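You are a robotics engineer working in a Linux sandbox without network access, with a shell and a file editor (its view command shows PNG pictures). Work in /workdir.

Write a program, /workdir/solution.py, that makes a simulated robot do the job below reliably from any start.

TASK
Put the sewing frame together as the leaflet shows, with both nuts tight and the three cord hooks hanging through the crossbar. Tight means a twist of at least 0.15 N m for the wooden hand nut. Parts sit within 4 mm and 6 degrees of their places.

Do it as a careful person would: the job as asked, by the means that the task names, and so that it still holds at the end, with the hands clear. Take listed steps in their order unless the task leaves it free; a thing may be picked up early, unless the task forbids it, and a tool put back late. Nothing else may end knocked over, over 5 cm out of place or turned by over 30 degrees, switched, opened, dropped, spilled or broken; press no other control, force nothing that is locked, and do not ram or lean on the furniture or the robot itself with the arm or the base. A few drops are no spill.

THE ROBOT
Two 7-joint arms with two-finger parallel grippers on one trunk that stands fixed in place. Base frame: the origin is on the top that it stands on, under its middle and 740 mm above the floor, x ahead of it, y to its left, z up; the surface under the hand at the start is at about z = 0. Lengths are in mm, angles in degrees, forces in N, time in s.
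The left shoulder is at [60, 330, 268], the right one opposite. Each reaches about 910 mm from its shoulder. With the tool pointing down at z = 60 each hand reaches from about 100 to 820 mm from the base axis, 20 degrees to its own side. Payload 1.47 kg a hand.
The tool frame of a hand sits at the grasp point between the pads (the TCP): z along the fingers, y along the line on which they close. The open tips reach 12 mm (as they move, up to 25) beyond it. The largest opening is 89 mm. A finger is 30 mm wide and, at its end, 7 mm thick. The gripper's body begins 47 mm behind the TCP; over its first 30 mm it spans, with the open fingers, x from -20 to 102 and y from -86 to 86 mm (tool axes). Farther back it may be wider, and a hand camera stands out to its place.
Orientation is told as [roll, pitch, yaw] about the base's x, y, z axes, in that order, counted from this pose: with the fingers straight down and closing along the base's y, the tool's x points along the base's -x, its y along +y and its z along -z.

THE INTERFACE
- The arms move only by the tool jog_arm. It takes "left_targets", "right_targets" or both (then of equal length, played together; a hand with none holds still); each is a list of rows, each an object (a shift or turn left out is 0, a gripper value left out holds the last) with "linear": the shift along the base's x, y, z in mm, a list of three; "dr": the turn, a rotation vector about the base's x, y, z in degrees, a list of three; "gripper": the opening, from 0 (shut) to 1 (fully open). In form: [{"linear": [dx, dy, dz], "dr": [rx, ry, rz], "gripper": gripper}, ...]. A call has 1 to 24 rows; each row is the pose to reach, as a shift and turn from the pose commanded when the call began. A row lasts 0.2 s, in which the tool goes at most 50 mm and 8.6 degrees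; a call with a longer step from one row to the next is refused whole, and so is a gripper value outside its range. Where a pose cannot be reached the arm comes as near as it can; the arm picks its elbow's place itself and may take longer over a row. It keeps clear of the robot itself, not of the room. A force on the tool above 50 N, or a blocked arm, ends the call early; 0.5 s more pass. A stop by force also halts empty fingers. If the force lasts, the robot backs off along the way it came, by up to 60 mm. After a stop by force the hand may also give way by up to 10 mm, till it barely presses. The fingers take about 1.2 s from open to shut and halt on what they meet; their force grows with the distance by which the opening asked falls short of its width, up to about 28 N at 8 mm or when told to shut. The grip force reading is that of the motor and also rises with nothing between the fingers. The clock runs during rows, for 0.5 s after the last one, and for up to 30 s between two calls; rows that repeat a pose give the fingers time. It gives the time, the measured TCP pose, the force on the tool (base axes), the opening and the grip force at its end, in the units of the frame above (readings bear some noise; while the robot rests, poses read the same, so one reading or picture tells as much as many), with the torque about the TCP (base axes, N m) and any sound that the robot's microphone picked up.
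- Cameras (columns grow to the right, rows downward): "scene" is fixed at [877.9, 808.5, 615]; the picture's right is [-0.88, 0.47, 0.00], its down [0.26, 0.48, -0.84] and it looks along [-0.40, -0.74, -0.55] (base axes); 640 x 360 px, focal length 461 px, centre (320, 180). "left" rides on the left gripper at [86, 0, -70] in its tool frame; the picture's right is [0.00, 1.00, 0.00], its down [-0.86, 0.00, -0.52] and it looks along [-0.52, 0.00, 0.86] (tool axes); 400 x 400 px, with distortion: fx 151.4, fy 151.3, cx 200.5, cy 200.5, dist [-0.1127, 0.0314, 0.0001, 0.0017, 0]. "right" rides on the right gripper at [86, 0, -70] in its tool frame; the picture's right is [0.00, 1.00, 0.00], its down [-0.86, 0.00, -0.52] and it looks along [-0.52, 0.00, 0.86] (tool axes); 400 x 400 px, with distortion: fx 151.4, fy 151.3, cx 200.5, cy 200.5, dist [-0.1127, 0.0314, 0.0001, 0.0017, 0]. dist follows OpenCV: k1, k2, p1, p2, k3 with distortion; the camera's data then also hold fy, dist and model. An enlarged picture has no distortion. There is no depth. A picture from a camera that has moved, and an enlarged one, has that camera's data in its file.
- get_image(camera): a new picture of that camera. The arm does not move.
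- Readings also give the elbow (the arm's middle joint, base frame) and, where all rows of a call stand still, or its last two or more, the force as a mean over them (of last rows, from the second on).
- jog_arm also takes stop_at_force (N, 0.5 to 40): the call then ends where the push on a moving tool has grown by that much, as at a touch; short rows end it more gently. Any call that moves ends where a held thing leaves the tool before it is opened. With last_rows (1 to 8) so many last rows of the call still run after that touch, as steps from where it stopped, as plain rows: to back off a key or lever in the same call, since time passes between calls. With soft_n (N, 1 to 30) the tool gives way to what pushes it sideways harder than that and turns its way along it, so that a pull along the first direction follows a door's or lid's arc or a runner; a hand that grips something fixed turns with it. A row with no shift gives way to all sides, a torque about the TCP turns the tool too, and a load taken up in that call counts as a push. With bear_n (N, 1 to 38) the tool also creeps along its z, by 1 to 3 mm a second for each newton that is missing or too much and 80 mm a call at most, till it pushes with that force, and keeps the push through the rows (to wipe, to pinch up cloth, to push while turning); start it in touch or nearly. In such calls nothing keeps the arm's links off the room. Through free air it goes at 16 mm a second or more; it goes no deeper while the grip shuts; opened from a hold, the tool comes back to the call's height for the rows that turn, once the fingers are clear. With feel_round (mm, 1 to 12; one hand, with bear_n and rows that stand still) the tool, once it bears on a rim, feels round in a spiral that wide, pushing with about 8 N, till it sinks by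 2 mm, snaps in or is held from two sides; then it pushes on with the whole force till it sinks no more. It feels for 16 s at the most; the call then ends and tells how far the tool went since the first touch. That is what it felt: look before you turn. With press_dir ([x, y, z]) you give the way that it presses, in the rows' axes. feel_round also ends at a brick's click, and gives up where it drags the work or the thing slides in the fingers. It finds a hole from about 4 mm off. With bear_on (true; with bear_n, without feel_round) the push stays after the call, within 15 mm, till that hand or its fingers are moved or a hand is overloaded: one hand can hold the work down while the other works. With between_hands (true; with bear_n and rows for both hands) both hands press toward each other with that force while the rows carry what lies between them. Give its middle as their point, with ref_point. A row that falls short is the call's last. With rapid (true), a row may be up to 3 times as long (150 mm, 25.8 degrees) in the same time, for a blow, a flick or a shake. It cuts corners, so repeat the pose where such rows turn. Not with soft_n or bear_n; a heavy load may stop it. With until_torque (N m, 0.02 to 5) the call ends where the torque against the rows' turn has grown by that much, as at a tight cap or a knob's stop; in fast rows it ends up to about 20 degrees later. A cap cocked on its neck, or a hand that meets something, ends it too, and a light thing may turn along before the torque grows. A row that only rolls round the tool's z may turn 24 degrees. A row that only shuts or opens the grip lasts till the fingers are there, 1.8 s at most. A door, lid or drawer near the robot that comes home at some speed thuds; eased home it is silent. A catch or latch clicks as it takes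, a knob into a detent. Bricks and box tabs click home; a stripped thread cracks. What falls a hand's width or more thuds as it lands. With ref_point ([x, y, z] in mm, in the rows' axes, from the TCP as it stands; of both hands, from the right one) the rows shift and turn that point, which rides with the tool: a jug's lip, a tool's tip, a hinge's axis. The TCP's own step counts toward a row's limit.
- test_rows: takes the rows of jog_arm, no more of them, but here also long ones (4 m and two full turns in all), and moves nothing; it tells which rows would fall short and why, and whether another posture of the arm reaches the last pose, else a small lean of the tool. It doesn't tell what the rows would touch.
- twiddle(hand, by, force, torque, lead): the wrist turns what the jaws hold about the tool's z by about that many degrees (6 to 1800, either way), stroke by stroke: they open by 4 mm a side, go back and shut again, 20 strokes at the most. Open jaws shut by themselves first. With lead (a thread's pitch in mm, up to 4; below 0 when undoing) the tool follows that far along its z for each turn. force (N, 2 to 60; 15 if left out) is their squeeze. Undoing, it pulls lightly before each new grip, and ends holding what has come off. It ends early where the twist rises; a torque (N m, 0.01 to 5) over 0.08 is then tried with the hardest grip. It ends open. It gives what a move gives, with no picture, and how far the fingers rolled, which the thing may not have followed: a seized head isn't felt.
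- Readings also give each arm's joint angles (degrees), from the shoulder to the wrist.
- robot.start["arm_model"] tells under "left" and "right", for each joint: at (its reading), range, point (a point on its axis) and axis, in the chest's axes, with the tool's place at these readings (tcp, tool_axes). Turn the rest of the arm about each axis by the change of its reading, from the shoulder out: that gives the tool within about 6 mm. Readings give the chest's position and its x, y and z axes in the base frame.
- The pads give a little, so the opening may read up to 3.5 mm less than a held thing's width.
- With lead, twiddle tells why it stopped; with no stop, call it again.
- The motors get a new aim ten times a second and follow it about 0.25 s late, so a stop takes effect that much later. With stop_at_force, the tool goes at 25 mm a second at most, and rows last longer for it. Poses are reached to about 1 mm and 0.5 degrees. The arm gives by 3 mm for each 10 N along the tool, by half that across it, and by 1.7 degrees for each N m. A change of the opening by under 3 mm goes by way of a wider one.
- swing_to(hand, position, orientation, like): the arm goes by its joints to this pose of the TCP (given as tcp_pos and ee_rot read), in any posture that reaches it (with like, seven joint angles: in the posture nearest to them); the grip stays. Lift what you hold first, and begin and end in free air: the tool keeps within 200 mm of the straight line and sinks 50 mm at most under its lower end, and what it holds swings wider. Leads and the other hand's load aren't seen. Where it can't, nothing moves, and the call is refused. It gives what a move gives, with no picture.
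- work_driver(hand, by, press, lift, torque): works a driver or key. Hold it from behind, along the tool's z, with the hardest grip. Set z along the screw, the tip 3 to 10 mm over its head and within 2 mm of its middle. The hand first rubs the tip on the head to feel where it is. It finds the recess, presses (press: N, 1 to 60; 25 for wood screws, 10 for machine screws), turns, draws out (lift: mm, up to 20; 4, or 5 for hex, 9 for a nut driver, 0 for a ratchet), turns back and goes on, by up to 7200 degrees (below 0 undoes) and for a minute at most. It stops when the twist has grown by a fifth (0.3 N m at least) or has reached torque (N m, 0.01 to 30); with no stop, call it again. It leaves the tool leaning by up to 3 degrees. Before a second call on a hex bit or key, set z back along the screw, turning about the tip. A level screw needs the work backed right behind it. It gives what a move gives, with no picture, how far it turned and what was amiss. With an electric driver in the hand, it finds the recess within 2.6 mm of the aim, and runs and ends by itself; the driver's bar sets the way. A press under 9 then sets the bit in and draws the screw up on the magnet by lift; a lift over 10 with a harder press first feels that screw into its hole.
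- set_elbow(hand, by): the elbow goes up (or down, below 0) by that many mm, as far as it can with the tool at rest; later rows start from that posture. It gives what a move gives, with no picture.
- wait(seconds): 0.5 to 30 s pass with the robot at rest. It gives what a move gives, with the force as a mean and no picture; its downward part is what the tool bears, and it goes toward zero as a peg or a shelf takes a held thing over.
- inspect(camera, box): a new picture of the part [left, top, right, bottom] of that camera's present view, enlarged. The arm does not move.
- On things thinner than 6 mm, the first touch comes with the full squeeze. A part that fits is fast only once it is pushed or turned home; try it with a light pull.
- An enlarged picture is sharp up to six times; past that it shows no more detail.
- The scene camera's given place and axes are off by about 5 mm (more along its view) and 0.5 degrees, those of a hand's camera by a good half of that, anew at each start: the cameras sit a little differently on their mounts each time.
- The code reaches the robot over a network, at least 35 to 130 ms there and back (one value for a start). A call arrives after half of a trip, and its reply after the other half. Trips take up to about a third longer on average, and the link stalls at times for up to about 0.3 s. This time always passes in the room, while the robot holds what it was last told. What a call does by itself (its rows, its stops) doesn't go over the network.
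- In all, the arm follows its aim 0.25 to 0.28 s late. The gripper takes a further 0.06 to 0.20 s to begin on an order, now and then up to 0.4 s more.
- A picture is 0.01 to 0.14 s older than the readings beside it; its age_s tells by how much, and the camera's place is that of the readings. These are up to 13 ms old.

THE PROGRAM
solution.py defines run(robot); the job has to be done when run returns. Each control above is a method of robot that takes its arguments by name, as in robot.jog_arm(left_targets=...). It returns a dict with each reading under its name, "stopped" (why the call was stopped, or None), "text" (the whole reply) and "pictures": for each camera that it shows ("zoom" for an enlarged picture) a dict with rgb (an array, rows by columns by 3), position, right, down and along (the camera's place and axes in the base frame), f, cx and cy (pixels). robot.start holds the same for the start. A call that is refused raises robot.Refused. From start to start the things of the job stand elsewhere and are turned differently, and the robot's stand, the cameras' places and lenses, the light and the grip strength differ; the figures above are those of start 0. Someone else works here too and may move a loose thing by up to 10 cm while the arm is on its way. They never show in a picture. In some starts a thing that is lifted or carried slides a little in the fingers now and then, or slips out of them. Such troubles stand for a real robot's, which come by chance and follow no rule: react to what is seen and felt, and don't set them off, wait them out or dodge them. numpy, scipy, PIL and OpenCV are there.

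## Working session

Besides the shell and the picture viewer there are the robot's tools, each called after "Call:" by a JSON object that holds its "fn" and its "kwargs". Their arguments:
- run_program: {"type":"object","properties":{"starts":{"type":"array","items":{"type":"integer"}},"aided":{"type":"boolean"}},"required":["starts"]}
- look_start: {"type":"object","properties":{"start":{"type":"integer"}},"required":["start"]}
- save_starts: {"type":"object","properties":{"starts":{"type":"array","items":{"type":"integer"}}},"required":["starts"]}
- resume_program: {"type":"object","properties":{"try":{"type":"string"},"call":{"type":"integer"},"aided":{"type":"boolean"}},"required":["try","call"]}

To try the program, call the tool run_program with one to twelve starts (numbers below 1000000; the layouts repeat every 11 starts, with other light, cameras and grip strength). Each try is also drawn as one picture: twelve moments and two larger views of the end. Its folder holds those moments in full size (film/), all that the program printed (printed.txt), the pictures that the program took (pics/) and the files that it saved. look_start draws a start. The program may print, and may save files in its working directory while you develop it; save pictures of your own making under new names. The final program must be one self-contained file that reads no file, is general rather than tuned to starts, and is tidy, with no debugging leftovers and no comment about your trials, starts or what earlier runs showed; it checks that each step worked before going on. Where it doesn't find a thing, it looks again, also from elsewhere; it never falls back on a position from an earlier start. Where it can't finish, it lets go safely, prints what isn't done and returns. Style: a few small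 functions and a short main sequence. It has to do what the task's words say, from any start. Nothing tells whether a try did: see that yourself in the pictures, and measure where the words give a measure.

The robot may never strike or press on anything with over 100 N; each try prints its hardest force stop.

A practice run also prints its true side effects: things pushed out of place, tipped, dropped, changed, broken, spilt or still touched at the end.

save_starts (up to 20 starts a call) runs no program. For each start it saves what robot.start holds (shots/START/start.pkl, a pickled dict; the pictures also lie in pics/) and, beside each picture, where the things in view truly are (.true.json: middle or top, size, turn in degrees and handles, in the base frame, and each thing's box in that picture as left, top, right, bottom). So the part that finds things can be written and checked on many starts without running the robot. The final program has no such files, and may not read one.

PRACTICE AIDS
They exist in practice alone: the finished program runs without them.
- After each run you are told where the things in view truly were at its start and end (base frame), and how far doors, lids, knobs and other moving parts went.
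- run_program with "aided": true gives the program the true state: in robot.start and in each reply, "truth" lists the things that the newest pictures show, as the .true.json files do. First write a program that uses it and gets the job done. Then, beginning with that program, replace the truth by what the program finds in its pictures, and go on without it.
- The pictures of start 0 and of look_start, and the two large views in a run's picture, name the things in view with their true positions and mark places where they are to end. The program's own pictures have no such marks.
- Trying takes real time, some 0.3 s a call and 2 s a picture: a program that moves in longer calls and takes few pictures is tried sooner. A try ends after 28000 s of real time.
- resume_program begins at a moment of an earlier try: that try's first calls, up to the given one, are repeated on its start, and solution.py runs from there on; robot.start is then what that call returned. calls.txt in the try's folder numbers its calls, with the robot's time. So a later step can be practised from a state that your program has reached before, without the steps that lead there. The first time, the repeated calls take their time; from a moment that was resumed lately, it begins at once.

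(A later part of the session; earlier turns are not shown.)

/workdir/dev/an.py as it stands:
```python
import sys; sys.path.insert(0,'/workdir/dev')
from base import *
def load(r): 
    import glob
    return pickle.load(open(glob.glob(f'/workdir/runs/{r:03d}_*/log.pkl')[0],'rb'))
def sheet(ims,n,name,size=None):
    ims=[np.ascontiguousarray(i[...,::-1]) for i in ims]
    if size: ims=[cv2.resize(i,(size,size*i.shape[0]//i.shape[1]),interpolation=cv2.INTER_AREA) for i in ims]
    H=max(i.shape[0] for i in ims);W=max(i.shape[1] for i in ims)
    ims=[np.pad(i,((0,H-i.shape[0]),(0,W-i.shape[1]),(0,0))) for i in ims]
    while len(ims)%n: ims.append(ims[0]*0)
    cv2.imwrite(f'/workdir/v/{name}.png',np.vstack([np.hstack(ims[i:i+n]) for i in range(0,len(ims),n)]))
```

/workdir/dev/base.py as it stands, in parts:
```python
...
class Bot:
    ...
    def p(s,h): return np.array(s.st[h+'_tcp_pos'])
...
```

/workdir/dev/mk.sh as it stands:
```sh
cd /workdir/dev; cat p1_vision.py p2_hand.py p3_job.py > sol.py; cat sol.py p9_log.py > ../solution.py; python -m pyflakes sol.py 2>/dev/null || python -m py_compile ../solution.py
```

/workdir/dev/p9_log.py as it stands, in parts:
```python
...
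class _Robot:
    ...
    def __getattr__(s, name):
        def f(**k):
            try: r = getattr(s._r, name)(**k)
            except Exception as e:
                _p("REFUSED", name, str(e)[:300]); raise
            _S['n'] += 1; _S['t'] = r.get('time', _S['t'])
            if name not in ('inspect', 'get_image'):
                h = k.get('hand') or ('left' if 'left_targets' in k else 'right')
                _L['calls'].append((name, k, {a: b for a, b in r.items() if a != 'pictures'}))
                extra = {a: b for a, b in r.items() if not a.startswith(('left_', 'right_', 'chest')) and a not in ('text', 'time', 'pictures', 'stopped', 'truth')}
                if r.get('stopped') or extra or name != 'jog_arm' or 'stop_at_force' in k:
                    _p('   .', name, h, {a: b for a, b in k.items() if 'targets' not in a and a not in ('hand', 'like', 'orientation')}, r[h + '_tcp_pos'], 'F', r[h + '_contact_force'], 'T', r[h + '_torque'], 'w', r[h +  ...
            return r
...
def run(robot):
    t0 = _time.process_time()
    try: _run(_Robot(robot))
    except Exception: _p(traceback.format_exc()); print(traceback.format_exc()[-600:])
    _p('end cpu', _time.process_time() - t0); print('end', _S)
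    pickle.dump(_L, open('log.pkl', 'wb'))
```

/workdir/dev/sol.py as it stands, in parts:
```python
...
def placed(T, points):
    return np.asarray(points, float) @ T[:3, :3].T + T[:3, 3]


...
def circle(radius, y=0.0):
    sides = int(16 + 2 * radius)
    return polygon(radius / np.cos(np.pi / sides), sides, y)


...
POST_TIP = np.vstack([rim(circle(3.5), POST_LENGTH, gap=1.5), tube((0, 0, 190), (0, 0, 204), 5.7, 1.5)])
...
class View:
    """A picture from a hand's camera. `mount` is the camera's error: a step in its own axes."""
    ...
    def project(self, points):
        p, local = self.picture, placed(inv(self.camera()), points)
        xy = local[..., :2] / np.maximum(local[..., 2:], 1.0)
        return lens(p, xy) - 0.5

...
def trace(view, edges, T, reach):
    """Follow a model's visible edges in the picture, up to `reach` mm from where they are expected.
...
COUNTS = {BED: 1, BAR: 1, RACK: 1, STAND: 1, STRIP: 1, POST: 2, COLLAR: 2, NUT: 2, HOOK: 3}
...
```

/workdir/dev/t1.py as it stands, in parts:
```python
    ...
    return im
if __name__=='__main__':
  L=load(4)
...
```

```bash
cd /workdir; cut -c1-230 runs/007_start1/trace.txt | head -150
```

```text
   1.1 c3 v0    . jog_arm left {} [379.4, 93.9, 359.1] F [1.1, 0.5, 0.7] T [0.01, 0.01, -0.03] w 88.9 None {"left joints allow a turn about the tool's z of": [30.0, -330.0]}
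   2.4 c4 v0    . jog_arm right {} [385.2, -255.6, 360.0] F [0.1, 0.0, 1.3] T [-0.01, 0.03, 0.0] w 88.7 None {"right joints allow a turn about the tool's z of": [350.0, -90.0]}
   5.9 c5 v0    . swing_to right {'position': [420.0, -330.0, 360.0]} [420.4, -330.2, 359.9] F [0.8, 0.2, 0.2] T [0.01, -0.03, 0.01] w 88.7 None 
   9.5 c6 v0    . swing_to left {'position': [420.0, 330.0, 360.0]} [420.1, 329.7, 359.8] F [0.4, -1.2, -0.4] T [0.01, 0.0, 0.01] w 88.9 None 
  10.4 c7 v0    . jog_arm left {} [420.3, 330.5, 360.8] F [0.7, -0.8, 0.5] T [0.0, -0.01, 0.02] w 88.9 None {"left joints allow a turn about the tool's z of": [250.0, -250.0]}
  11.5 c10 v2    . jog_arm right {} [419.4, -329.6, 360.0] F [0.2, 0.1, 0.4] T [-0.02, -0.02, 0.0] w 88.7 None {"right joints allow a turn about the tool's z of": [250.0, -250.0]}
  11.5 c13 v5 sight right frame bed 20 True [398.5 -71.7  12. ] rpy[ 0.   0.  -0.1]
  11.5 c14 v6 sight right crossbar 20 True [539.3 -71.7  20. ] rpy[ 0.   0.  -0.1]
  11.5 c15 v7 sight left hook rack 20 True [353.4 173.   12. ] rpy[0.  0.  0.1]
  11.5 c16 v8 sight right stand 20 True [ 388.8 -317.9   12. ] rpy[0.  0.  0.3]
  11.5 c17 v9 sight left fence strip 20 True [538.3 173.3  12. ] rpy[0.  0.  0.1]
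  11.5 c18 v10 sight right upright 20 True [ 387.7 -358.4   16. ] rpy[0.  0.  0.3]
  11.5 c19 v11 sight right upright 20 True [ 387.7 -277.9   16. ] rpy[0.  0.  0.3]
  11.5 c20 v12 sight right collar 20 True [ 513.9 -277.8   12. ] rpy[0. 0. 0.]
  11.5 c21 v13 sight right collar 20 True [ 513.8 -358.3   12. ] rpy[0. 0. 0.]
  11.5 c22 v14 sight right hand nut 20 True [454.  135.2  12. ] rpy[ 0.   0.  -0.5]
  11.5 c23 v15 sight left hand nut 20 True [453.  212.9  12. ] rpy[ 0.   0.  -0.2]
  11.5 c24 v16 sight left cord hook 20 True [353.3 172.9  27. ] rpy[0.  0.  0.1]
  11.5 c25 v17 sight left cord hook 20 True [353.1 217.7  27. ] rpy[0.  0.  0.1]
  11.5 c26 v18 sight left cord hook 20 True [353.5 127.9  27. ] rpy[0.  0.  0.1]
  45.0 c27 v18    . jog_arm right {} [398.2, -71.5, 217.9] F [-0.2, -0.1, -0.2] T [0.01, 0.0, 0.04] w 88.7 None {"right joints allow a turn about the tool's z of": [140.0, -210.0]}
  45.0 c28 v19 sight right frame bed 15 True [397.9 -73.7  12. ] rpy[ 0.   0.  -0.1]
  49.8 c29 v19    . jog_arm right {} [432.8, -73.9, 198.7] F [0.5, 0.7, -0.5] T [0.01, -0.01, 0.01] w 88.7 None {"right joints allow a turn about the tool's z of": [50.0, -290.0]}
  53.6 c31 v20    . jog_arm right {} [431.9, -73.8, 127.7] F [-0.2, -0.1, 0.4] T [0.02, 0.02, 0.02] w 88.7 None {"right joints allow a turn about the tool's z of": [140.0, -210.0]}
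  57.5 c33 v21    . jog_arm right {} [431.9, -72.6, 198.2] F [0.9, -0.3, 0.3] T [0.02, 0.02, 0.05] w 88.7 None {"right joints allow a turn about the tool's z of": [230.0, -110.0]}
  61.3 c35 v22    . jog_arm right {} [431.5, -73.3, 308.1] F [-0.4, -0.2, -0.3] T [-0.02, 0.01, 0.0] w 88.7 None {"right joints allow a turn about the tool's z of": [140.0, -200.0]}
  61.3 c36 v23 mount right [-1.31, -1.72, 0.89, -0.07, 0.15, -0.04] [398.9 -72.8  12. ] rpy[0. 0. 0.]
  65.8 c37 v23    . jog_arm right {} [398.2, -430.0, 338.9] F [0.2, 0.5, 1.0] T [0.01, 0.01, 0.0] w 88.7 None {"right joints allow a turn about the tool's z of": [260.0, -230.0]}
  66.6 c38 v23    . swing_to right {'position': [399.3924325256718, -429.9855446842993, 338.99427706616575]} [399.2, -430.5, 338.8] F [-0.9, -0.8, 0.5] T [0.03, 0.02, -0.03] w 88.7 None 
  71.2 c39 v23    . jog_arm left {} [398.6, -73.8, 218.3] F [-0.5, 0.6, -0.3] T [-0.01, 0.04, 0.0] w 88.9 None {"left joints allow a turn about the tool's z of": [260.0, -120.0]}
  71.2 c40 v24 sight left frame bed 15 True [397.8 -72.2  12. ] rpy[0.  0.  0.1]
  75.8 c41 v24    . jog_arm left {} [432.6, -72.1, 197.9] F [0.5, -0.2, -0.3] T [0.01, -0.01, 0.01] w 88.9 None {"left joints allow a turn about the tool's z of": [170.0, -220.0]}
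  79.6 c43 v25    . jog_arm left {} [431.7, -71.3, 127.8] F [-0.3, -0.8, 0.1] T [-0.01, 0.01, 0.0] w 88.9 None {"left joints allow a turn about the tool's z of": [260.0, -130.0]}
  83.5 c45 v26    . jog_arm left {} [432.3, -70.7, 197.5] F [0.1, 0.0, 0.0] T [-0.05, 0.0, 0.03] w 88.9 None {"left joints allow a turn about the tool's z of": [350.0, -40.0]}
  87.3 c47 v27    . jog_arm left {} [432.6, -71.8, 308.2] F [0.1, 0.7, 0.6] T [0.03, -0.02, 0.01] w 88.9 None {"left joints allow a turn about the tool's z of": [250.0, -120.0]}
  87.3 c48 v28 mount left [0.92, -0.05, -1.19, 0.09, 0.02, 0.01] [398.7 -73.2  12. ] rpy[0.  0.  0.1]
  87.3 c48 v28 ==== fence strip 0
  91.4 c49 v28    . jog_arm left {} [536.8, 172.9, 103.6] F [-0.1, 0.3, -0.4] T [-0.02, 0.0, -0.01] w 88.9 None {"left joints allow a turn about the tool's z of": [320.0, -70.0]}
  91.4 c50 v29 sight left fence strip 15 True [538.5 173.   12. ] rpy[0.  0.  0.2]
  94.3 c51 v29    . jog_arm left {} [537.4, 173.3, 63.1] F [0.4, 0.1, 0.5] T [-0.05, 0.02, -0.01] w 29.7 None {"left joints allow a turn about the tool's z of": [320.0, -70.0]}
  94.3 c52 v30 sight left fence strip 10 True [538.5 173.1  12. ] rpy[0.  0.  0.2]
  96.2 c53 v30    . jog_arm left {'stop_at_force': 6} [538.3, 174.1, 47.5] F [-1.4, 0.0, -0.2] T [-0.01, 0.04, -0.02] w 29.7 None {"left joints allow a turn about the tool's z of": [320.0, -110.0]}
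  97.2 c54 v30    . jog_arm left {} [538.4, 174.1, 47.7] F [-0.3, 0.2, -0.5] T [-0.02, -0.04, -0.01] w 29.7 None {"left joints allow a turn about the tool's z of": [320.0, -110.0]}
  98.2 c55 v30    . jog_arm left {} [537.0, 173.5, 48.8] F [0.2, -0.5, -0.3] T [-0.01, 0.0, 0.0] w 29.7 None {"left joints allow a turn about the tool's z of": [320.0, -110.0]}
  99.1 c56 v30    . jog_arm left {} [537.0, 173.8, 47.6] F [1.0, 0.0, 0.1] T [-0.03, -0.01, -0.02] w 29.7 None {"left joints allow a turn about the tool's z of": [320.0, -110.0]}
 100.1 c57 v30    . jog_arm left {} [537.1, 173.8, 47.7] F [0.3, -0.2, 0.5] T [-0.02, 0.01, 0.01] w 29.7 None {"left joints allow a turn about the tool's z of": [320.0, -110.0]}
 101.1 c58 v30    . jog_arm left {} [538.2, 173.2, 47.5] F [0.8, -0.2, 0.1] T [-0.03, -0.03, 0.0] w 29.7 None {"left joints allow a turn about the tool's z of": [320.0, -110.0]}
 102.4 c59 v30    . jog_arm left {} [538.2, 173.1, 47.3] F [-0.6, 0.1, -0.3] T [0.01, 0.05, -0.02] w 11.8 None {"left joints allow a turn about the tool's z of": [320.0, -110.0]}
 106.0 c60 v30    . jog_arm left {} [433.3, -72.0, 128.5] F [0.1, 0.0, 0.4] T [-0.01, 0.03, -0.01] w 11.8 None {"left joints allow a turn about the tool's z of": [350.0, -40.0]}
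 106.0 c61 v31 sight left frame bed 15 True [399.  -73.2  12. ] rpy[0.  0.  0.3]
 106.0 c61 v31 place [434. -73.  39.] rpy[0.  0.  0.3]
 106.0 c63 v33 grasp fence strip 0.95 [-0.7  0.  37.8] rpy[ -0.7  -0.1 -90. ] w 11.8 part [434.4 -73.2  90.6] rpy[0.7 0.  0.1]
 108.7 c64 v33    . jog_arm left {} [434.0, -70.9, 96.6] F [0.2, 0.2, -0.6] T [0.0, -0.01, -0.04] w 11.8 None {"left joints allow a turn about the tool's z of": [350.0, -40.0]}
 108.7 c66 v35 grasp fence strip 0.78 [ 4.6  0.1 41.3] rpy[ -5.4  -0.  -90.1] w 11.8 part [434.9 -67.5  55.1] rpy[4.8 0.2 0.2]
 110.2 c67 v35    . jog_arm left {} [432.9, -73.6, 92.7] F [0.2, 0.3, -0.4] T [-0.04, 0.02, -0.02] w 11.8 None {"left joints allow a turn about the tool's z of": [350.0, -40.0]}
 111.1 c68 v35    . jog_arm left {} [433.4, -72.2, 91.1] F [-0.2, -0.5, -0.1] T [-0.03, 0.02, 0.03] w 11.8 None {"left joints allow a turn about the tool's z of": [350.0, -40.0]}
 112.1 c69 v35    . jog_arm left {} [433.0, -73.4, 93.0] F [-0.8, 0.4, -0.1] T [0.01, -0.02, 0.0] w 11.8 None {"left joints allow a turn about the tool's z of": [350.0, -40.0]}
 113.0 c70 v35    . jog_arm left {} [433.0, -73.2, 91.8] F [-1.0, 0.9, -0.5] T [-0.01, 0.02, 0.02] w 11.8 None {"left joints allow a turn about the tool's z of": [350.0, -40.0]}
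 115.0 c71 v35    . jog_arm left {'stop_at_force': 6} [433.7, -73.8, 80.5] F [-1.1, 0.4, 3.9] T [0.33, 0.11, 0.02] w 11.8 None {"left joints allow a turn about the tool's z of": [350.0, -40.0]}
 115.0 c73 v37 grasp fence strip 0.88 [ 9.2 -0.3 39.9] rpy[ -8.   -0.1 -89.9] w 11.8 part [433.8 -68.7  40. ] rpy[ 3.2 -0.  -0.1]
 117.1 c74 v37    . jog_arm left {} [433.7, -73.6, 80.3] F [0.7, 0.6, 0.7] T [-0.01, 0.0, 0.02] w 28.0 None {"left joints allow a turn about the tool's z of": [350.0, -80.0]}
 118.3 c75 v37    . jog_arm left {} [430.6, -73.5, 131.7] F [0.2, 0.1, 1.1] T [0.02, 0.02, 0.0] w 28.0 None {"left joints allow a turn about the tool's z of": [350.0, -40.0]}
 118.3 c75 v37 DONE fence strip 0
 118.3 c75 v37 ==== upright 112.0
 123.7 c76 v37    . jog_arm left {} [399.6, 430.0, 339.1] F [0.2, -0.2, -0.6] T [-0.01, 0.02, 0.0] w 28.0 None {"left joints allow a turn about the tool's z of": [230.0, -200.0]}
 125.0 c77 v37    . swing_to left {'position': [400.06670709882604, 429.2561590600643, 339.1015860377785]} [400.4, 429.1, 338.8] F [0.3, 0.4, 1.0] T [0.02, -0.01, 0.0] w 28.0 None 
 127.6 c78 v37    . jog_arm right {} [385.7, -278.1, 296.0] F [0.2, 0.1, -0.3] T [-0.03, -0.06, -0.04] w 88.7 None {"right joints allow a turn about the tool's z of": [240.0, -260.0]}
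 127.6 c79 v38 sight right upright 15 True [ 388.9 -277.9   16. ] rpy[0.  0.  0.3]
 130.1 c80 v38    . jog_arm right {} [388.0, -278.5, 255.7] F [0.7, 0.3, 0.4] T [-0.02, -0.05, 0.04] w 29.5 None {"right joints allow a turn about the tool's z of": [240.0, -260.0]}
 130.1 c81 v39 sight right upright 10 True [ 388.5 -277.8   16. ] rpy[0.  0.  0.3]
 133.6 c82 v39    . jog_arm right {'stop_at_force': 6} [387.5, -276.4, 205.8] F [-0.3, 0.2, -0.2] T [0.0, 0.03, 0.01] w 29.5 None {"right joints allow a turn about the tool's z of": [220.0, -240.0]}
 134.5 c83 v39    . jog_arm right {} [388.1, -277.8, 206.1] F [0.0, -0.7, -0.7] T [-0.01, 0.02, -0.01] w 29.5 None {"right joints allow a turn about the tool's z of": [220.0, -240.0]}
 135.9 c84 v39    . jog_arm right {} [388.1, -277.8, 206.1] F [-0.8, 0.2, -0.9] T [0.0, 0.01, 0.01] w 11.9 None {"right joints allow a turn about the tool's z of": [220.0, -240.0]}
 139.3 c85 v39    . jog_arm right {'stop_at_force': 8} [387.9, -278.3, 241.2] F [0.6, 0.8, -0.5] T [0.02, 0.03, 0.02] w 11.9 None {"right joints allow a turn about the tool's z of": [240.0, -250.0]}
 143.1 c86 v39    . jog_arm right {} [432.3, 39.0, 258.0] F [0.0, -0.1, -0.1] T [-0.06, 0.0, 0.0] w 11.9 None {"right joints allow a turn about the tool's z of": [120.0, -260.0]}
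 143.1 c87 v40 sight right frame bed 15 True [398.8 -72.9  12. ] rpy[ 0.  0. -0.]
 143.1 c87 v40 place [433.8  39.1  20. ] rpy[ 0.  0. -0.]
 143.1 c90 v43 grasp upright 0.71 [ -2.6   0.2 198.1] rpy[   0.1    0.  -179.9] w 11.9 part [430.4  38.8  59.9] rpy[-0.1  0.  -0.1]
 145.9 c91 v43    . jog_arm right {} [435.2, 39.8, 256.0] F [-0.5, 0.3, -1.4] T [0.03, 0.01, -0.02] w 11.9 None {"right joints allow a turn about the tool's z of": [120.0, -260.0]}
 145.9 c94 v46 grasp upright 0.79 [ -0.6   0.  191.7] rpy[  0.   -0.2 179.6] w 11.9 part [435.5  39.6  64.2] rpy[-0.1 -0.2  0.5]
 147.6 c95 v46    . jog_arm right {} [434.1, 39.6, 242.2] F [-0.1, 0.2, -0.7] T [0.01, 0.01, 0.02] w 11.9 None {"right joints allow a turn about the tool's z of": [120.0, -260.0]}
 148.6 c96 v46    . jog_arm right {} [434.1, 39.6, 242.3] F [1.1, 0.4, -0.8] T [-0.01, 0.01, 0.03] w 11.9 None {"right joints allow a turn about the tool's z of": [120.0, -260.0]}
 149.5 c97 v46    . jog_arm right {} [433.7, 39.3, 241.9] F [-0.1, 0.2, -0.8] T [0.02, 0.01, 0.05] w 11.9 None {"right joints allow a turn about the tool's z of": [120.0, -260.0]}
 150.5 c98 v46    . jog_arm right {} [433.8, 39.3, 242.7] F [-0.7, -1.6, -0.4] T [0.0, -0.01, -0.01] w 11.9 None {"right joints allow a turn about the tool's z of": [120.0, -260.0]}
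 154.1 c99 v46    . jog_arm right {'stop_at_force': 6} [433.5, 38.8, 210.0] F [-0.1, 0.0, 0.6] T [0.04, 0.11, 0.0] w 11.9 None {"right joints allow a turn about the tool's z of": [120.0, -260.0]}
 154.1 c102 v49 grasp upright 0.56 [  2.2  -0.2 191.4] rpy[  -0.5   -1.8 -168. ] w 11.9 part [436.  39.  19.] rpy[  0.5  -1.6 -12.4]
 155.9 c103 v49    . jog_arm right {} [433.5, 38.6, 209.0] F [0.5, 0.0, -0.3] T [-0.02, -0.01, 0.04] w 27.4 None {"right joints allow a turn about the tool's z of": [120.0, -260.0]}
 157.1 c104 v49    . jog_arm right {} [433.9, 38.9, 265.4] F [0.1, 0.6, 0.6] T [0.02, -0.01, 0.03] w 27.4 None {"right joints allow a turn about the tool's z of": [120.0, -260.0]}
 157.1 c104 v49 DONE upright 112.0
 157.1 c104 v49 ==== upright -112.0
 161.8 c105 v49    . jog_arm right {} [386.4, -359.7, 296.2] F [0.3, -0.5, 0.8] T [-0.02, 0.02, -0.04] w 27.4 None {"right joints allow a turn about the tool's z of": [260.0, -250.0]}
 161.8 c106 v50 sight right upright 15 True [ 388.9 -357.7   16. ] rpy[0.  0.  0.3]
 163.4 c107 v50    . jog_arm right {} [388.4, -357.7, 254.8] F [0.6, -0.8, 0.5] T [-0.01, 0.01, -0.03] w 29.6 None {"right joints allow a turn about the tool's z of": [250.0, -240.0]}
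 163.4 c108 v51 sight right upright 10 True [ 388.9 -357.8   16. ] rpy[0.  0.  0.3]
 166.9 c109 v51    . jog_arm right {'stop_at_force': 6} [387.7, -356.8, 205.0] F [0.5, 0.3, -0.7] T [-0.01, 0.04, -0.02] w 29.6 None {"right joints allow a turn about the tool's z of": [240.0, -230.0]}
 167.9 c110 v51    . jog_arm right {} [388.5, -357.2, 206.2] F [0.5, -0.3, 0.6] T [0.02, 0.0, 0.0] w 29.6 None {"right joints allow a turn about the tool's z of": [240.0, -230.0]}
 168.8 c111 v51    . jog_arm right {} [388.0, -358.3, 206.2] F [0.5, -0.5, 0.4] T [0.03, -0.01, -0.01] w 29.6 None {"right joints allow a turn about the tool's z of": [240.0, -230.0]}
 170.2 c112 v51    . jog_arm right {} [388.1, -358.3, 206.2] F [0.0, 0.0, -0.2] T [0.01, 0.02, -0.01] w 12.2 None {"right joints allow a turn about the tool's z of": [240.0, -230.0]}
 173.6 c113 v51    . jog_arm right {'stop_at_force': 8} [387.7, -358.8, 241.3] F [-0.1, 0.2, -0.7] T [0.02, 0.0, -0.02] w 12.2 None {"right joints allow a turn about the tool's z of": [250.0, -240.0]}
 176.4 c114 v51    . jog_arm right {} [433.9, -184.6, 257.9] F [0.3, -0.4, 0.3] T [-0.02, -0.01, -0.02] w 12.2 None {"right joints allow a turn about the tool's z of": [210.0, -200.0]}
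 176.4 c115 v52 sight right frame bed 15 True [401.4 -72.5  12. ] rpy[0.  0.  1.2]
 176.4 c115 v52 place [ 438.7 -183.8   20. ] rpy[0.  0.  1.2]
 176.4 c118 v55 grasp upright 0.7 [ -2.2  -0.2 196.4] rpy[  -0.1    0.7 -179.9] w 12.2 part [ 433.  -183.7   61.6] rpy[ 0.2  0.6 -0.4]
 179.3 c119 v55    . jog_arm right {} [437.7, -183.3, 254.9] F [0.2, -0.1, -0.9] T [-0.01, 0.01, -0.02] w 12.2 None {"right joints allow a turn about the tool's z of": [210.0, -190.0]}
 179.3 c122 v58 grasp upright 0.51 [ -6.   -0.7 193.6] rpy[  -0.1    1.1 -174.4] w 12.2 part [ 434.3 -183.    61.2] rpy[ 0.1  0.6 -4.5]
 180.9 c123 v58    . jog_arm right {} [439.8, -184.1, 244.1] F [-0.2, 0.1, -1.0] T [0.02, 0.01, 0.01] w 12.2 None {"right joints allow a turn about the tool's z of": [210.0, -190.0]}
 181.8 c124 v58    . jog_arm right {} [440.7, -182.1, 244.9] F [-0.1, 0.5, -0.9] T [0.03, 0.01, -0.03] w 12.2 None {"right joints allow a turn about the tool's z of": [210.0, -190.0]}
 182.8 c125 v58    . jog_arm right {} [439.2, -182.9, 243.6] F [-1.2, -0.5, 0.0] T [0.02, 0.02, 0.02] w 12.2 None {"right joints allow a turn about the tool's z of": [210.0, -190.0]}
 183.8 c126 v58    . jog_arm right {} [440.6, -182.3, 244.5] F [0.4, 0.6, -0.2] T [-0.01, -0.01, 0.02] w 12.2 None {"right joints allow a turn about the tool's z of": [210.0, -190.0]}
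 184.7 c127 v58    . jog_arm right {} [440.2, -183.2, 244.5] F [-0.1, 0.2, -1.2] T [-0.02, 0.0, -0.01] w 12.2 None {"right joints allow a turn about the tool's z of": [210.0, -190.0]}
 186.5 c128 v58    . jog_arm right {'stop_at_force': 6} [440.3, -182.7, 238.0] F [0.5, -0.6, 0.8] T [0.0, -0.04, 0.02] w 12.2 stopped in row 6 (right hand): the force on the tool changed by as much as was asked; the commanded pose
 188.3 c129 v58    . jog_arm right {'stop_at_force': 10} [440.2, -182.6, 237.9] F [-0.3, 0.1, 1.6] T [0.02, -0.04, -0.01] w 12.2 stopped in row 6 (right hand): the force on the tool changed by as much as was asked; the commanded p
 190.3 c130 v58    . jog_arm right {'stop_at_force': 14} [441.6, -182.0, 238.0] F [0.3, -0.3, 0.8] T [-0.07, 0.03, 0.0] w 12.2 stopped in row 8 (right hand): the force on the tool changed by as much as was asked; the commanded pos
 190.3 c133 v61 grasp upright 0.86 [ -5.1   0.3 190.9] rpy[   0.1    1.5 -179.8] w 12.2 part [ 441.5 -183.8   47.2] rpy[-0.6  0.4  6.5]
 192.4 c134 v61    . jog_arm right {'stop_at_force': 15} [440.2, -181.6, 246.6] F [0.1, 0.1, -0.5] T [-0.01, 0.03, 0.02] w 12.2 None {"right joints allow a turn about the tool's z of": [210.0, -190.0]}
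 192.4 c137 v64 grasp upright 0.87 [ -5.2   0.2 191.2] rpy[   0.1    1.4 -178.9] w 12.2 part [ 439.9 -183.6   55.2] rpy[-0.5  0.2  5.6]
 194.0 c138 v64    . jog_arm right {} [438.3, -182.9, 242.8] F [-0.1, -0.3, 0.9] T [0.0, -0.05, -0.02] w 12.2 None {"right joints allow a turn about the tool's z of": [210.0, -190.0]}
 194.9 c139 v64    . jog_arm right {} [439.1, -184.2, 241.8] F [0.4, -0.1, -0.5] T [-0.02, -0.02, 0.0] w 12.2 None {"right joints allow a turn about the tool's z of": [210.0, -190.0]}
 195.9 c140 v64    . jog_arm right {} [439.4, -183.3, 241.4] F [-0.1, 0.0, -1.1] T [0.01, 0.03, 0.0] w 12.2 None {"right joints allow a turn about the tool's z of": [210.0, -190.0]}
 196.9 c141 v64    . jog_arm right {} [439.4, -183.4, 241.4] F [-0.9, 0.5, -0.7] T [0.01, 0.0, 0.01] w 12.2 None {"right joints allow a turn about the tool's z of": [210.0, -190.0]}
 197.9 c142 v64    . jog_arm right {} [437.9, -183.7, 242.3] F [-0.3, -1.1, -0.1] T [-0.01, -0.01, 0.02] w 12.2 None {"right joints allow a turn about the tool's z of": [210.0, -190.0]}
 198.9 c143 v64    . jog_arm right {} [439.3, -183.2, 241.6] F [-0.1, -0.2, -1.3] T [-0.02, 0.0, 0.03] w 12.2 None {"right joints allow a turn about the tool's z of": [210.0, -190.0]}
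 200.4 c144 v64    . jog_arm right {'stop_at_force': 6} [439.8, -182.9, 238.0] F [0.5, 0.1, 0.7] T [-0.02, 0.04, -0.01] w 12.2 stopped in row 5 (right hand): the force on the tool changed by as much as was asked; the commanded pos
 202.0 c145 v64    . jog_arm right {'stop_at_force': 10} [439.6, -182.6, 238.0] F [-0.6, -0.3, 0.8] T [-0.05, -0.03, -0.03] w 12.2 stopped in row 5 (right hand): the force on the tool changed by as much as was asked; the commanded
 204.2 c146 v64    . jog_arm right {'stop_at_force': 14} [439.6, -183.5, 237.6] F [-0.5, 0.7, 0.3] T [0.04, -0.05, -0.01] w 12.2 stopped in row 8 (right hand): the force on the tool changed by as much as was asked; the commanded p
 204.2 c149 v67 grasp upright 0.76 [-10.   -0.2 195.5] rpy[ -0.    3.  179.9] w 12.2 part [ 435.6 -183.6   42.1] rpy[0.1 1.4 2.3]
 206.7 c150 v67    . jog_arm right {'stop_at_force': 15} [438.0, -183.2, 251.9] F [-0.8, -0.3, 0.5] T [-0.03, 0.0, -0.01] w 12.2 None {"right joints allow a turn about the tool's z of": [210.0, -190.0]}
 206.7 c153 v70 grasp upright 0.84 [ -8.    0.1 189.5] rpy[   0.2    2.8 -179.3] w 12.2 part [ 435.9 -183.    62.2] rpy[-0.1  1.2  1.6]
 208.3 c154 v70    . jog_arm right {} [435.7, -183.5, 240.8] F [0.5, 0.5, -1.1] T [0.01, -0.01, -0.01] w 12.2 None {"right joints allow a turn about the tool's z of": [200.0, -200.0]}
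 209.2 c155 v70    . jog_arm right {} [438.1, -184.4, 240.2] F [-0.4, -0.2, 0.4] T [-0.01, 0.0, -0.01] w 12.2 None {"right joints allow a turn about the tool's z of": [200.0, -200.0]}
 210.2 c156 v70    . jog_arm right {} [436.9, -183.8, 240.0] F [-0.6, -0.3, -0.6] T [-0.01, -0.03, 0.02] w 12.2 None {"right joints allow a turn about the tool's z of": [200.0, -200.0]}
 211.2 c157 v70    . jog_arm right {} [438.0, -184.4, 240.0] F [0.4, 0.0, -0.2] T [-0.01, 0.01, 0.0] w 12.2 None {"right joints allow a turn about the tool's z of": [200.0, -200.0]}
 212.2 c158 v70    . jog_arm right {} [437.9, -184.3, 240.0] F [-0.5, -0.5, -0.3] T [-0.01, -0.03, 0.01] w 12.2 None {"right joints allow a turn about the tool's z of": [200.0, -200.0]}
 213.1 c159 v70    . jog_arm right {} [436.7, -185.2, 240.7] F [-0.2, 1.0, -1.0] T [0.0, -0.03, -0.02] w 12.2 None {"right joints allow a turn about the tool's z of": [200.0, -200.0]}
 214.6 c160 v70    . jog_arm right {'stop_at_force': 6} [437.9, -183.9, 237.8] F [0.3, -0.5, -0.3] T [-0.03, -0.08, -0.01] w 12.2 stopped in row 5 (right hand): the force on the tool changed by as much as was asked; the commanded 
 216.4 c161 v70    . jog_arm right {'stop_at_force': 10} [437.1, -184.3, 237.9] F [0.8, 0.1, 0.3] T [0.08, 0.06, -0.03] w 12.2 stopped in row 6 (right hand): the force on the tool changed by as much as was asked; the commanded pos
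 218.7 c162 v70    . jog_arm right {'stop_at_force': 14} [438.3, -184.3, 237.8] F [0.4, 0.2, 1.1] T [-0.01, -0.08, 0.01] w 12.2 stopped in row 8 (right hand): the force on the tool changed by as much as was asked; the commanded po
 218.7 c165 v73 grasp upright 0.87 [-14.4   0.2 191.1] rpy[   0.2    4.5 -179.4] w 12.2 part [ 434.9 -183.5   46.3] rpy[0.2 1.4 1.2]
 220.9 c166 v73    . jog_arm right {'stop_at_force': 15} [436.9, -185.5, 246.5] F [0.2, 0.1, -0.5] T [0.01, 0.03, -0.03] w 12.2 None {"right joints allow a turn about the tool's z of": [210.0, -200.0]}
 222.2 c167 v73    . jog_arm right {} [436.9, -183.4, 258.8] F [0.0, 0.6, -0.3] T [-0.05, -0.02, -0.04] w 12.2 None {"right joints allow a turn about the tool's z of": [210.0, -200.0]}
 222.2 c168 v74 sight right frame bed 15 True [398.8 -72.7  12. ] rpy[0. 0. 0.]
 222.2 c168 v74 place [ 433.9 -184.7   20. ] rpy[0. 0. 0.]
 222.2 c171 v77 grasp upright 0.72 [-15.9   0.  195.3] rpy[   0.     5.3 -179.6] w 12.2 part [ 435.8 -183.2   62.8] rpy[0.1 1.2 1.4]
 225.3 c172 v77    . jog_arm right {} [431.4, -183.6, 253.4] F [0.5, 0.1, -0.4] T [0.01, 0.02, -0.04] w 12.2 None {"right joints allow a turn about the tool's z of": [200.0, -200.0]}
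 225.3 c175 v80 grasp upright 0.74 [-16.7  -0.5 197.6] rpy[  -0.1    4.4 -179.7] w 12.2 part [ 434.2 -182.8   55.1] rpy[ 0.2 -1.   0.2]
 226.9 c176 v80    . jog_arm right {} [434.0, -184.1, 249.1] F [-0.5, 0.3, -0.8] T [-0.02, -0.01, 0.01] w 12.2 None {"right joints allow a turn about the tool's z of": [200.0, -200.0]}
 229.1 c177 v80    . jog_arm right {'stop_at_force': 6} [436.3, -183.8, 237.7] F [0.0, -0.5, 0.2] T [-0.03, 0.01, -0.02] w 12.2 stopped in row 8 (right hand): the force on the tool changed by as much as was asked; the commanded po
 230.8 c178 v80    . jog_arm right {'stop_at_force': 10} [435.4, -184.0, 237.5] F [0.5, 0.4, 1.5] T [0.02, -0.01, 0.03] w 12.2 stopped in row 6 (right hand): the force on the tool changed by as much as was asked; the commanded pos
 232.9 c179 v80    . jog_arm right {'stop_at_force': 14} [435.5, -183.9, 236.9] F [0.5, -0.1, -0.8] T [0.02, 0.0, 0.02] w 12.2 stopped in row 8 (right hand): the force on the tool changed by as much as was asked; the commanded pos
 232.9 c182 v83 grasp upright 0.69 [-18.9   0.4 193.5] rpy[ -0.6   6.6 172.8] w 12.2 part [ 433.  -185.5   43.1] rpy[-0.3  2.2  7.6]
```

```bash
cd /workdir/dev; python - <<'E'
s=open('p9_log.py').read()
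s=s.replace("not a.startswith(('left_', 'right_', 'chest'))","not a.startswith(('left', 'right', 'chest'))")
s=s.replace("if r.get('stopped') or extra or name != 'jog_arm' or 'stop_at_force' in k:","if r.get('stopped') or extra or name not in ('jog_arm', 'swing_to'):")
s=s.replace("str(r.get('stopped'))[:160]","'' if 'as much as was asked' in str(r.get('stopped')) else str(r.get('stopped'))[:200]")
s=s.replace("print(traceback.format_exc()[-600:])","print(traceback.format_exc()[-100:])")
open('p9_log.py','w').write(s)
E
cat > lv.py <<'E'
import sys,pickle,glob
sys.path.insert(0,'/workdir/dev')
from sol import *
from an import sheet
np.set_printoptions(precision=2,suppress=True,linewidth=200)
KINDS={k.name:k for k in COUNTS}
class Log:
    def __init__(s,run,start):
        s.dir=f'/workdir/runs/{run:03d}_start{start}'; s.L=pickle.load(open(s.dir+'/log.pkl','rb')); s.fits=s.L['fits']; s.calls=s.L['calls']
    def view(s,i,mount=None):
        e=s.L['views'][i]; p=dict(e['meta']); p['rgb']=np.ascontiguousarray(cv2.imdecode(e['jpg'],1)[...,::-1])
        last=[x for x in s.L['views'] if x['side']==e['side']][-1]
        v=View(p,last['mount'].copy() if mount is None else mount,e['tool'],e['opening']); v.side=e['side']; v.index=i
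        if 'held' in e: v.held=e['held']
        return v
    def show(s,idx,name='a',n=5,size=400,overlay=True):
        ims=[]
        for i in idx:
            v=s.view(i); im=v.picture['rgb'].copy(); tag=''
            for t,k,T,vs in s.fits:
                if i in vs and overlay:
                    tag=t+' '+k; im=draw(v,POST_TIP if k=='tip' else np.vstack([KINDS[k].edges,*(KINDS[k].hidden if t=='grasp' else [])]),T,im)
            cv2.putText(im,f'{i} {tag}',(3,14),0,.5,(255,0,0),1,cv2.LINE_AA); ims.append(im)
        sheet(ims,n,name,size)
def draw(v,edges,T,im=None):
    im=v.picture['rgb'].copy() if im is None else im
    pts,f,a,seen=trace(v,edges,T,.4)
    for u,s in zip(v.project(placed(T,pts)),seen): cv2.circle(im,(int(u[0]*16),int(u[1]*16)),18,(0,0,255) if s else (255,0,255),-1,cv2.LINE_AA,4)
    return im
def D(T):
    e=Rotation.from_matrix(T[:3,:3]).as_euler('xyz',degrees=True); return f"{T[:3,3].round(1)} rpy{e.round(1)}"
def G(T): return D(T@np.diag([-1.,1,-1,1]))
if __name__=='__main__':
    a=sys.argv; Log(int(a[1]),int(a[2])).show([int(x) for x in a[3:]],n=min(5,len(a)-3))
E
python lv.py 7 1 30 31 32 33 34 35 36 39 40 41 42 44 45 51 53
```

```text
(no output)
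```

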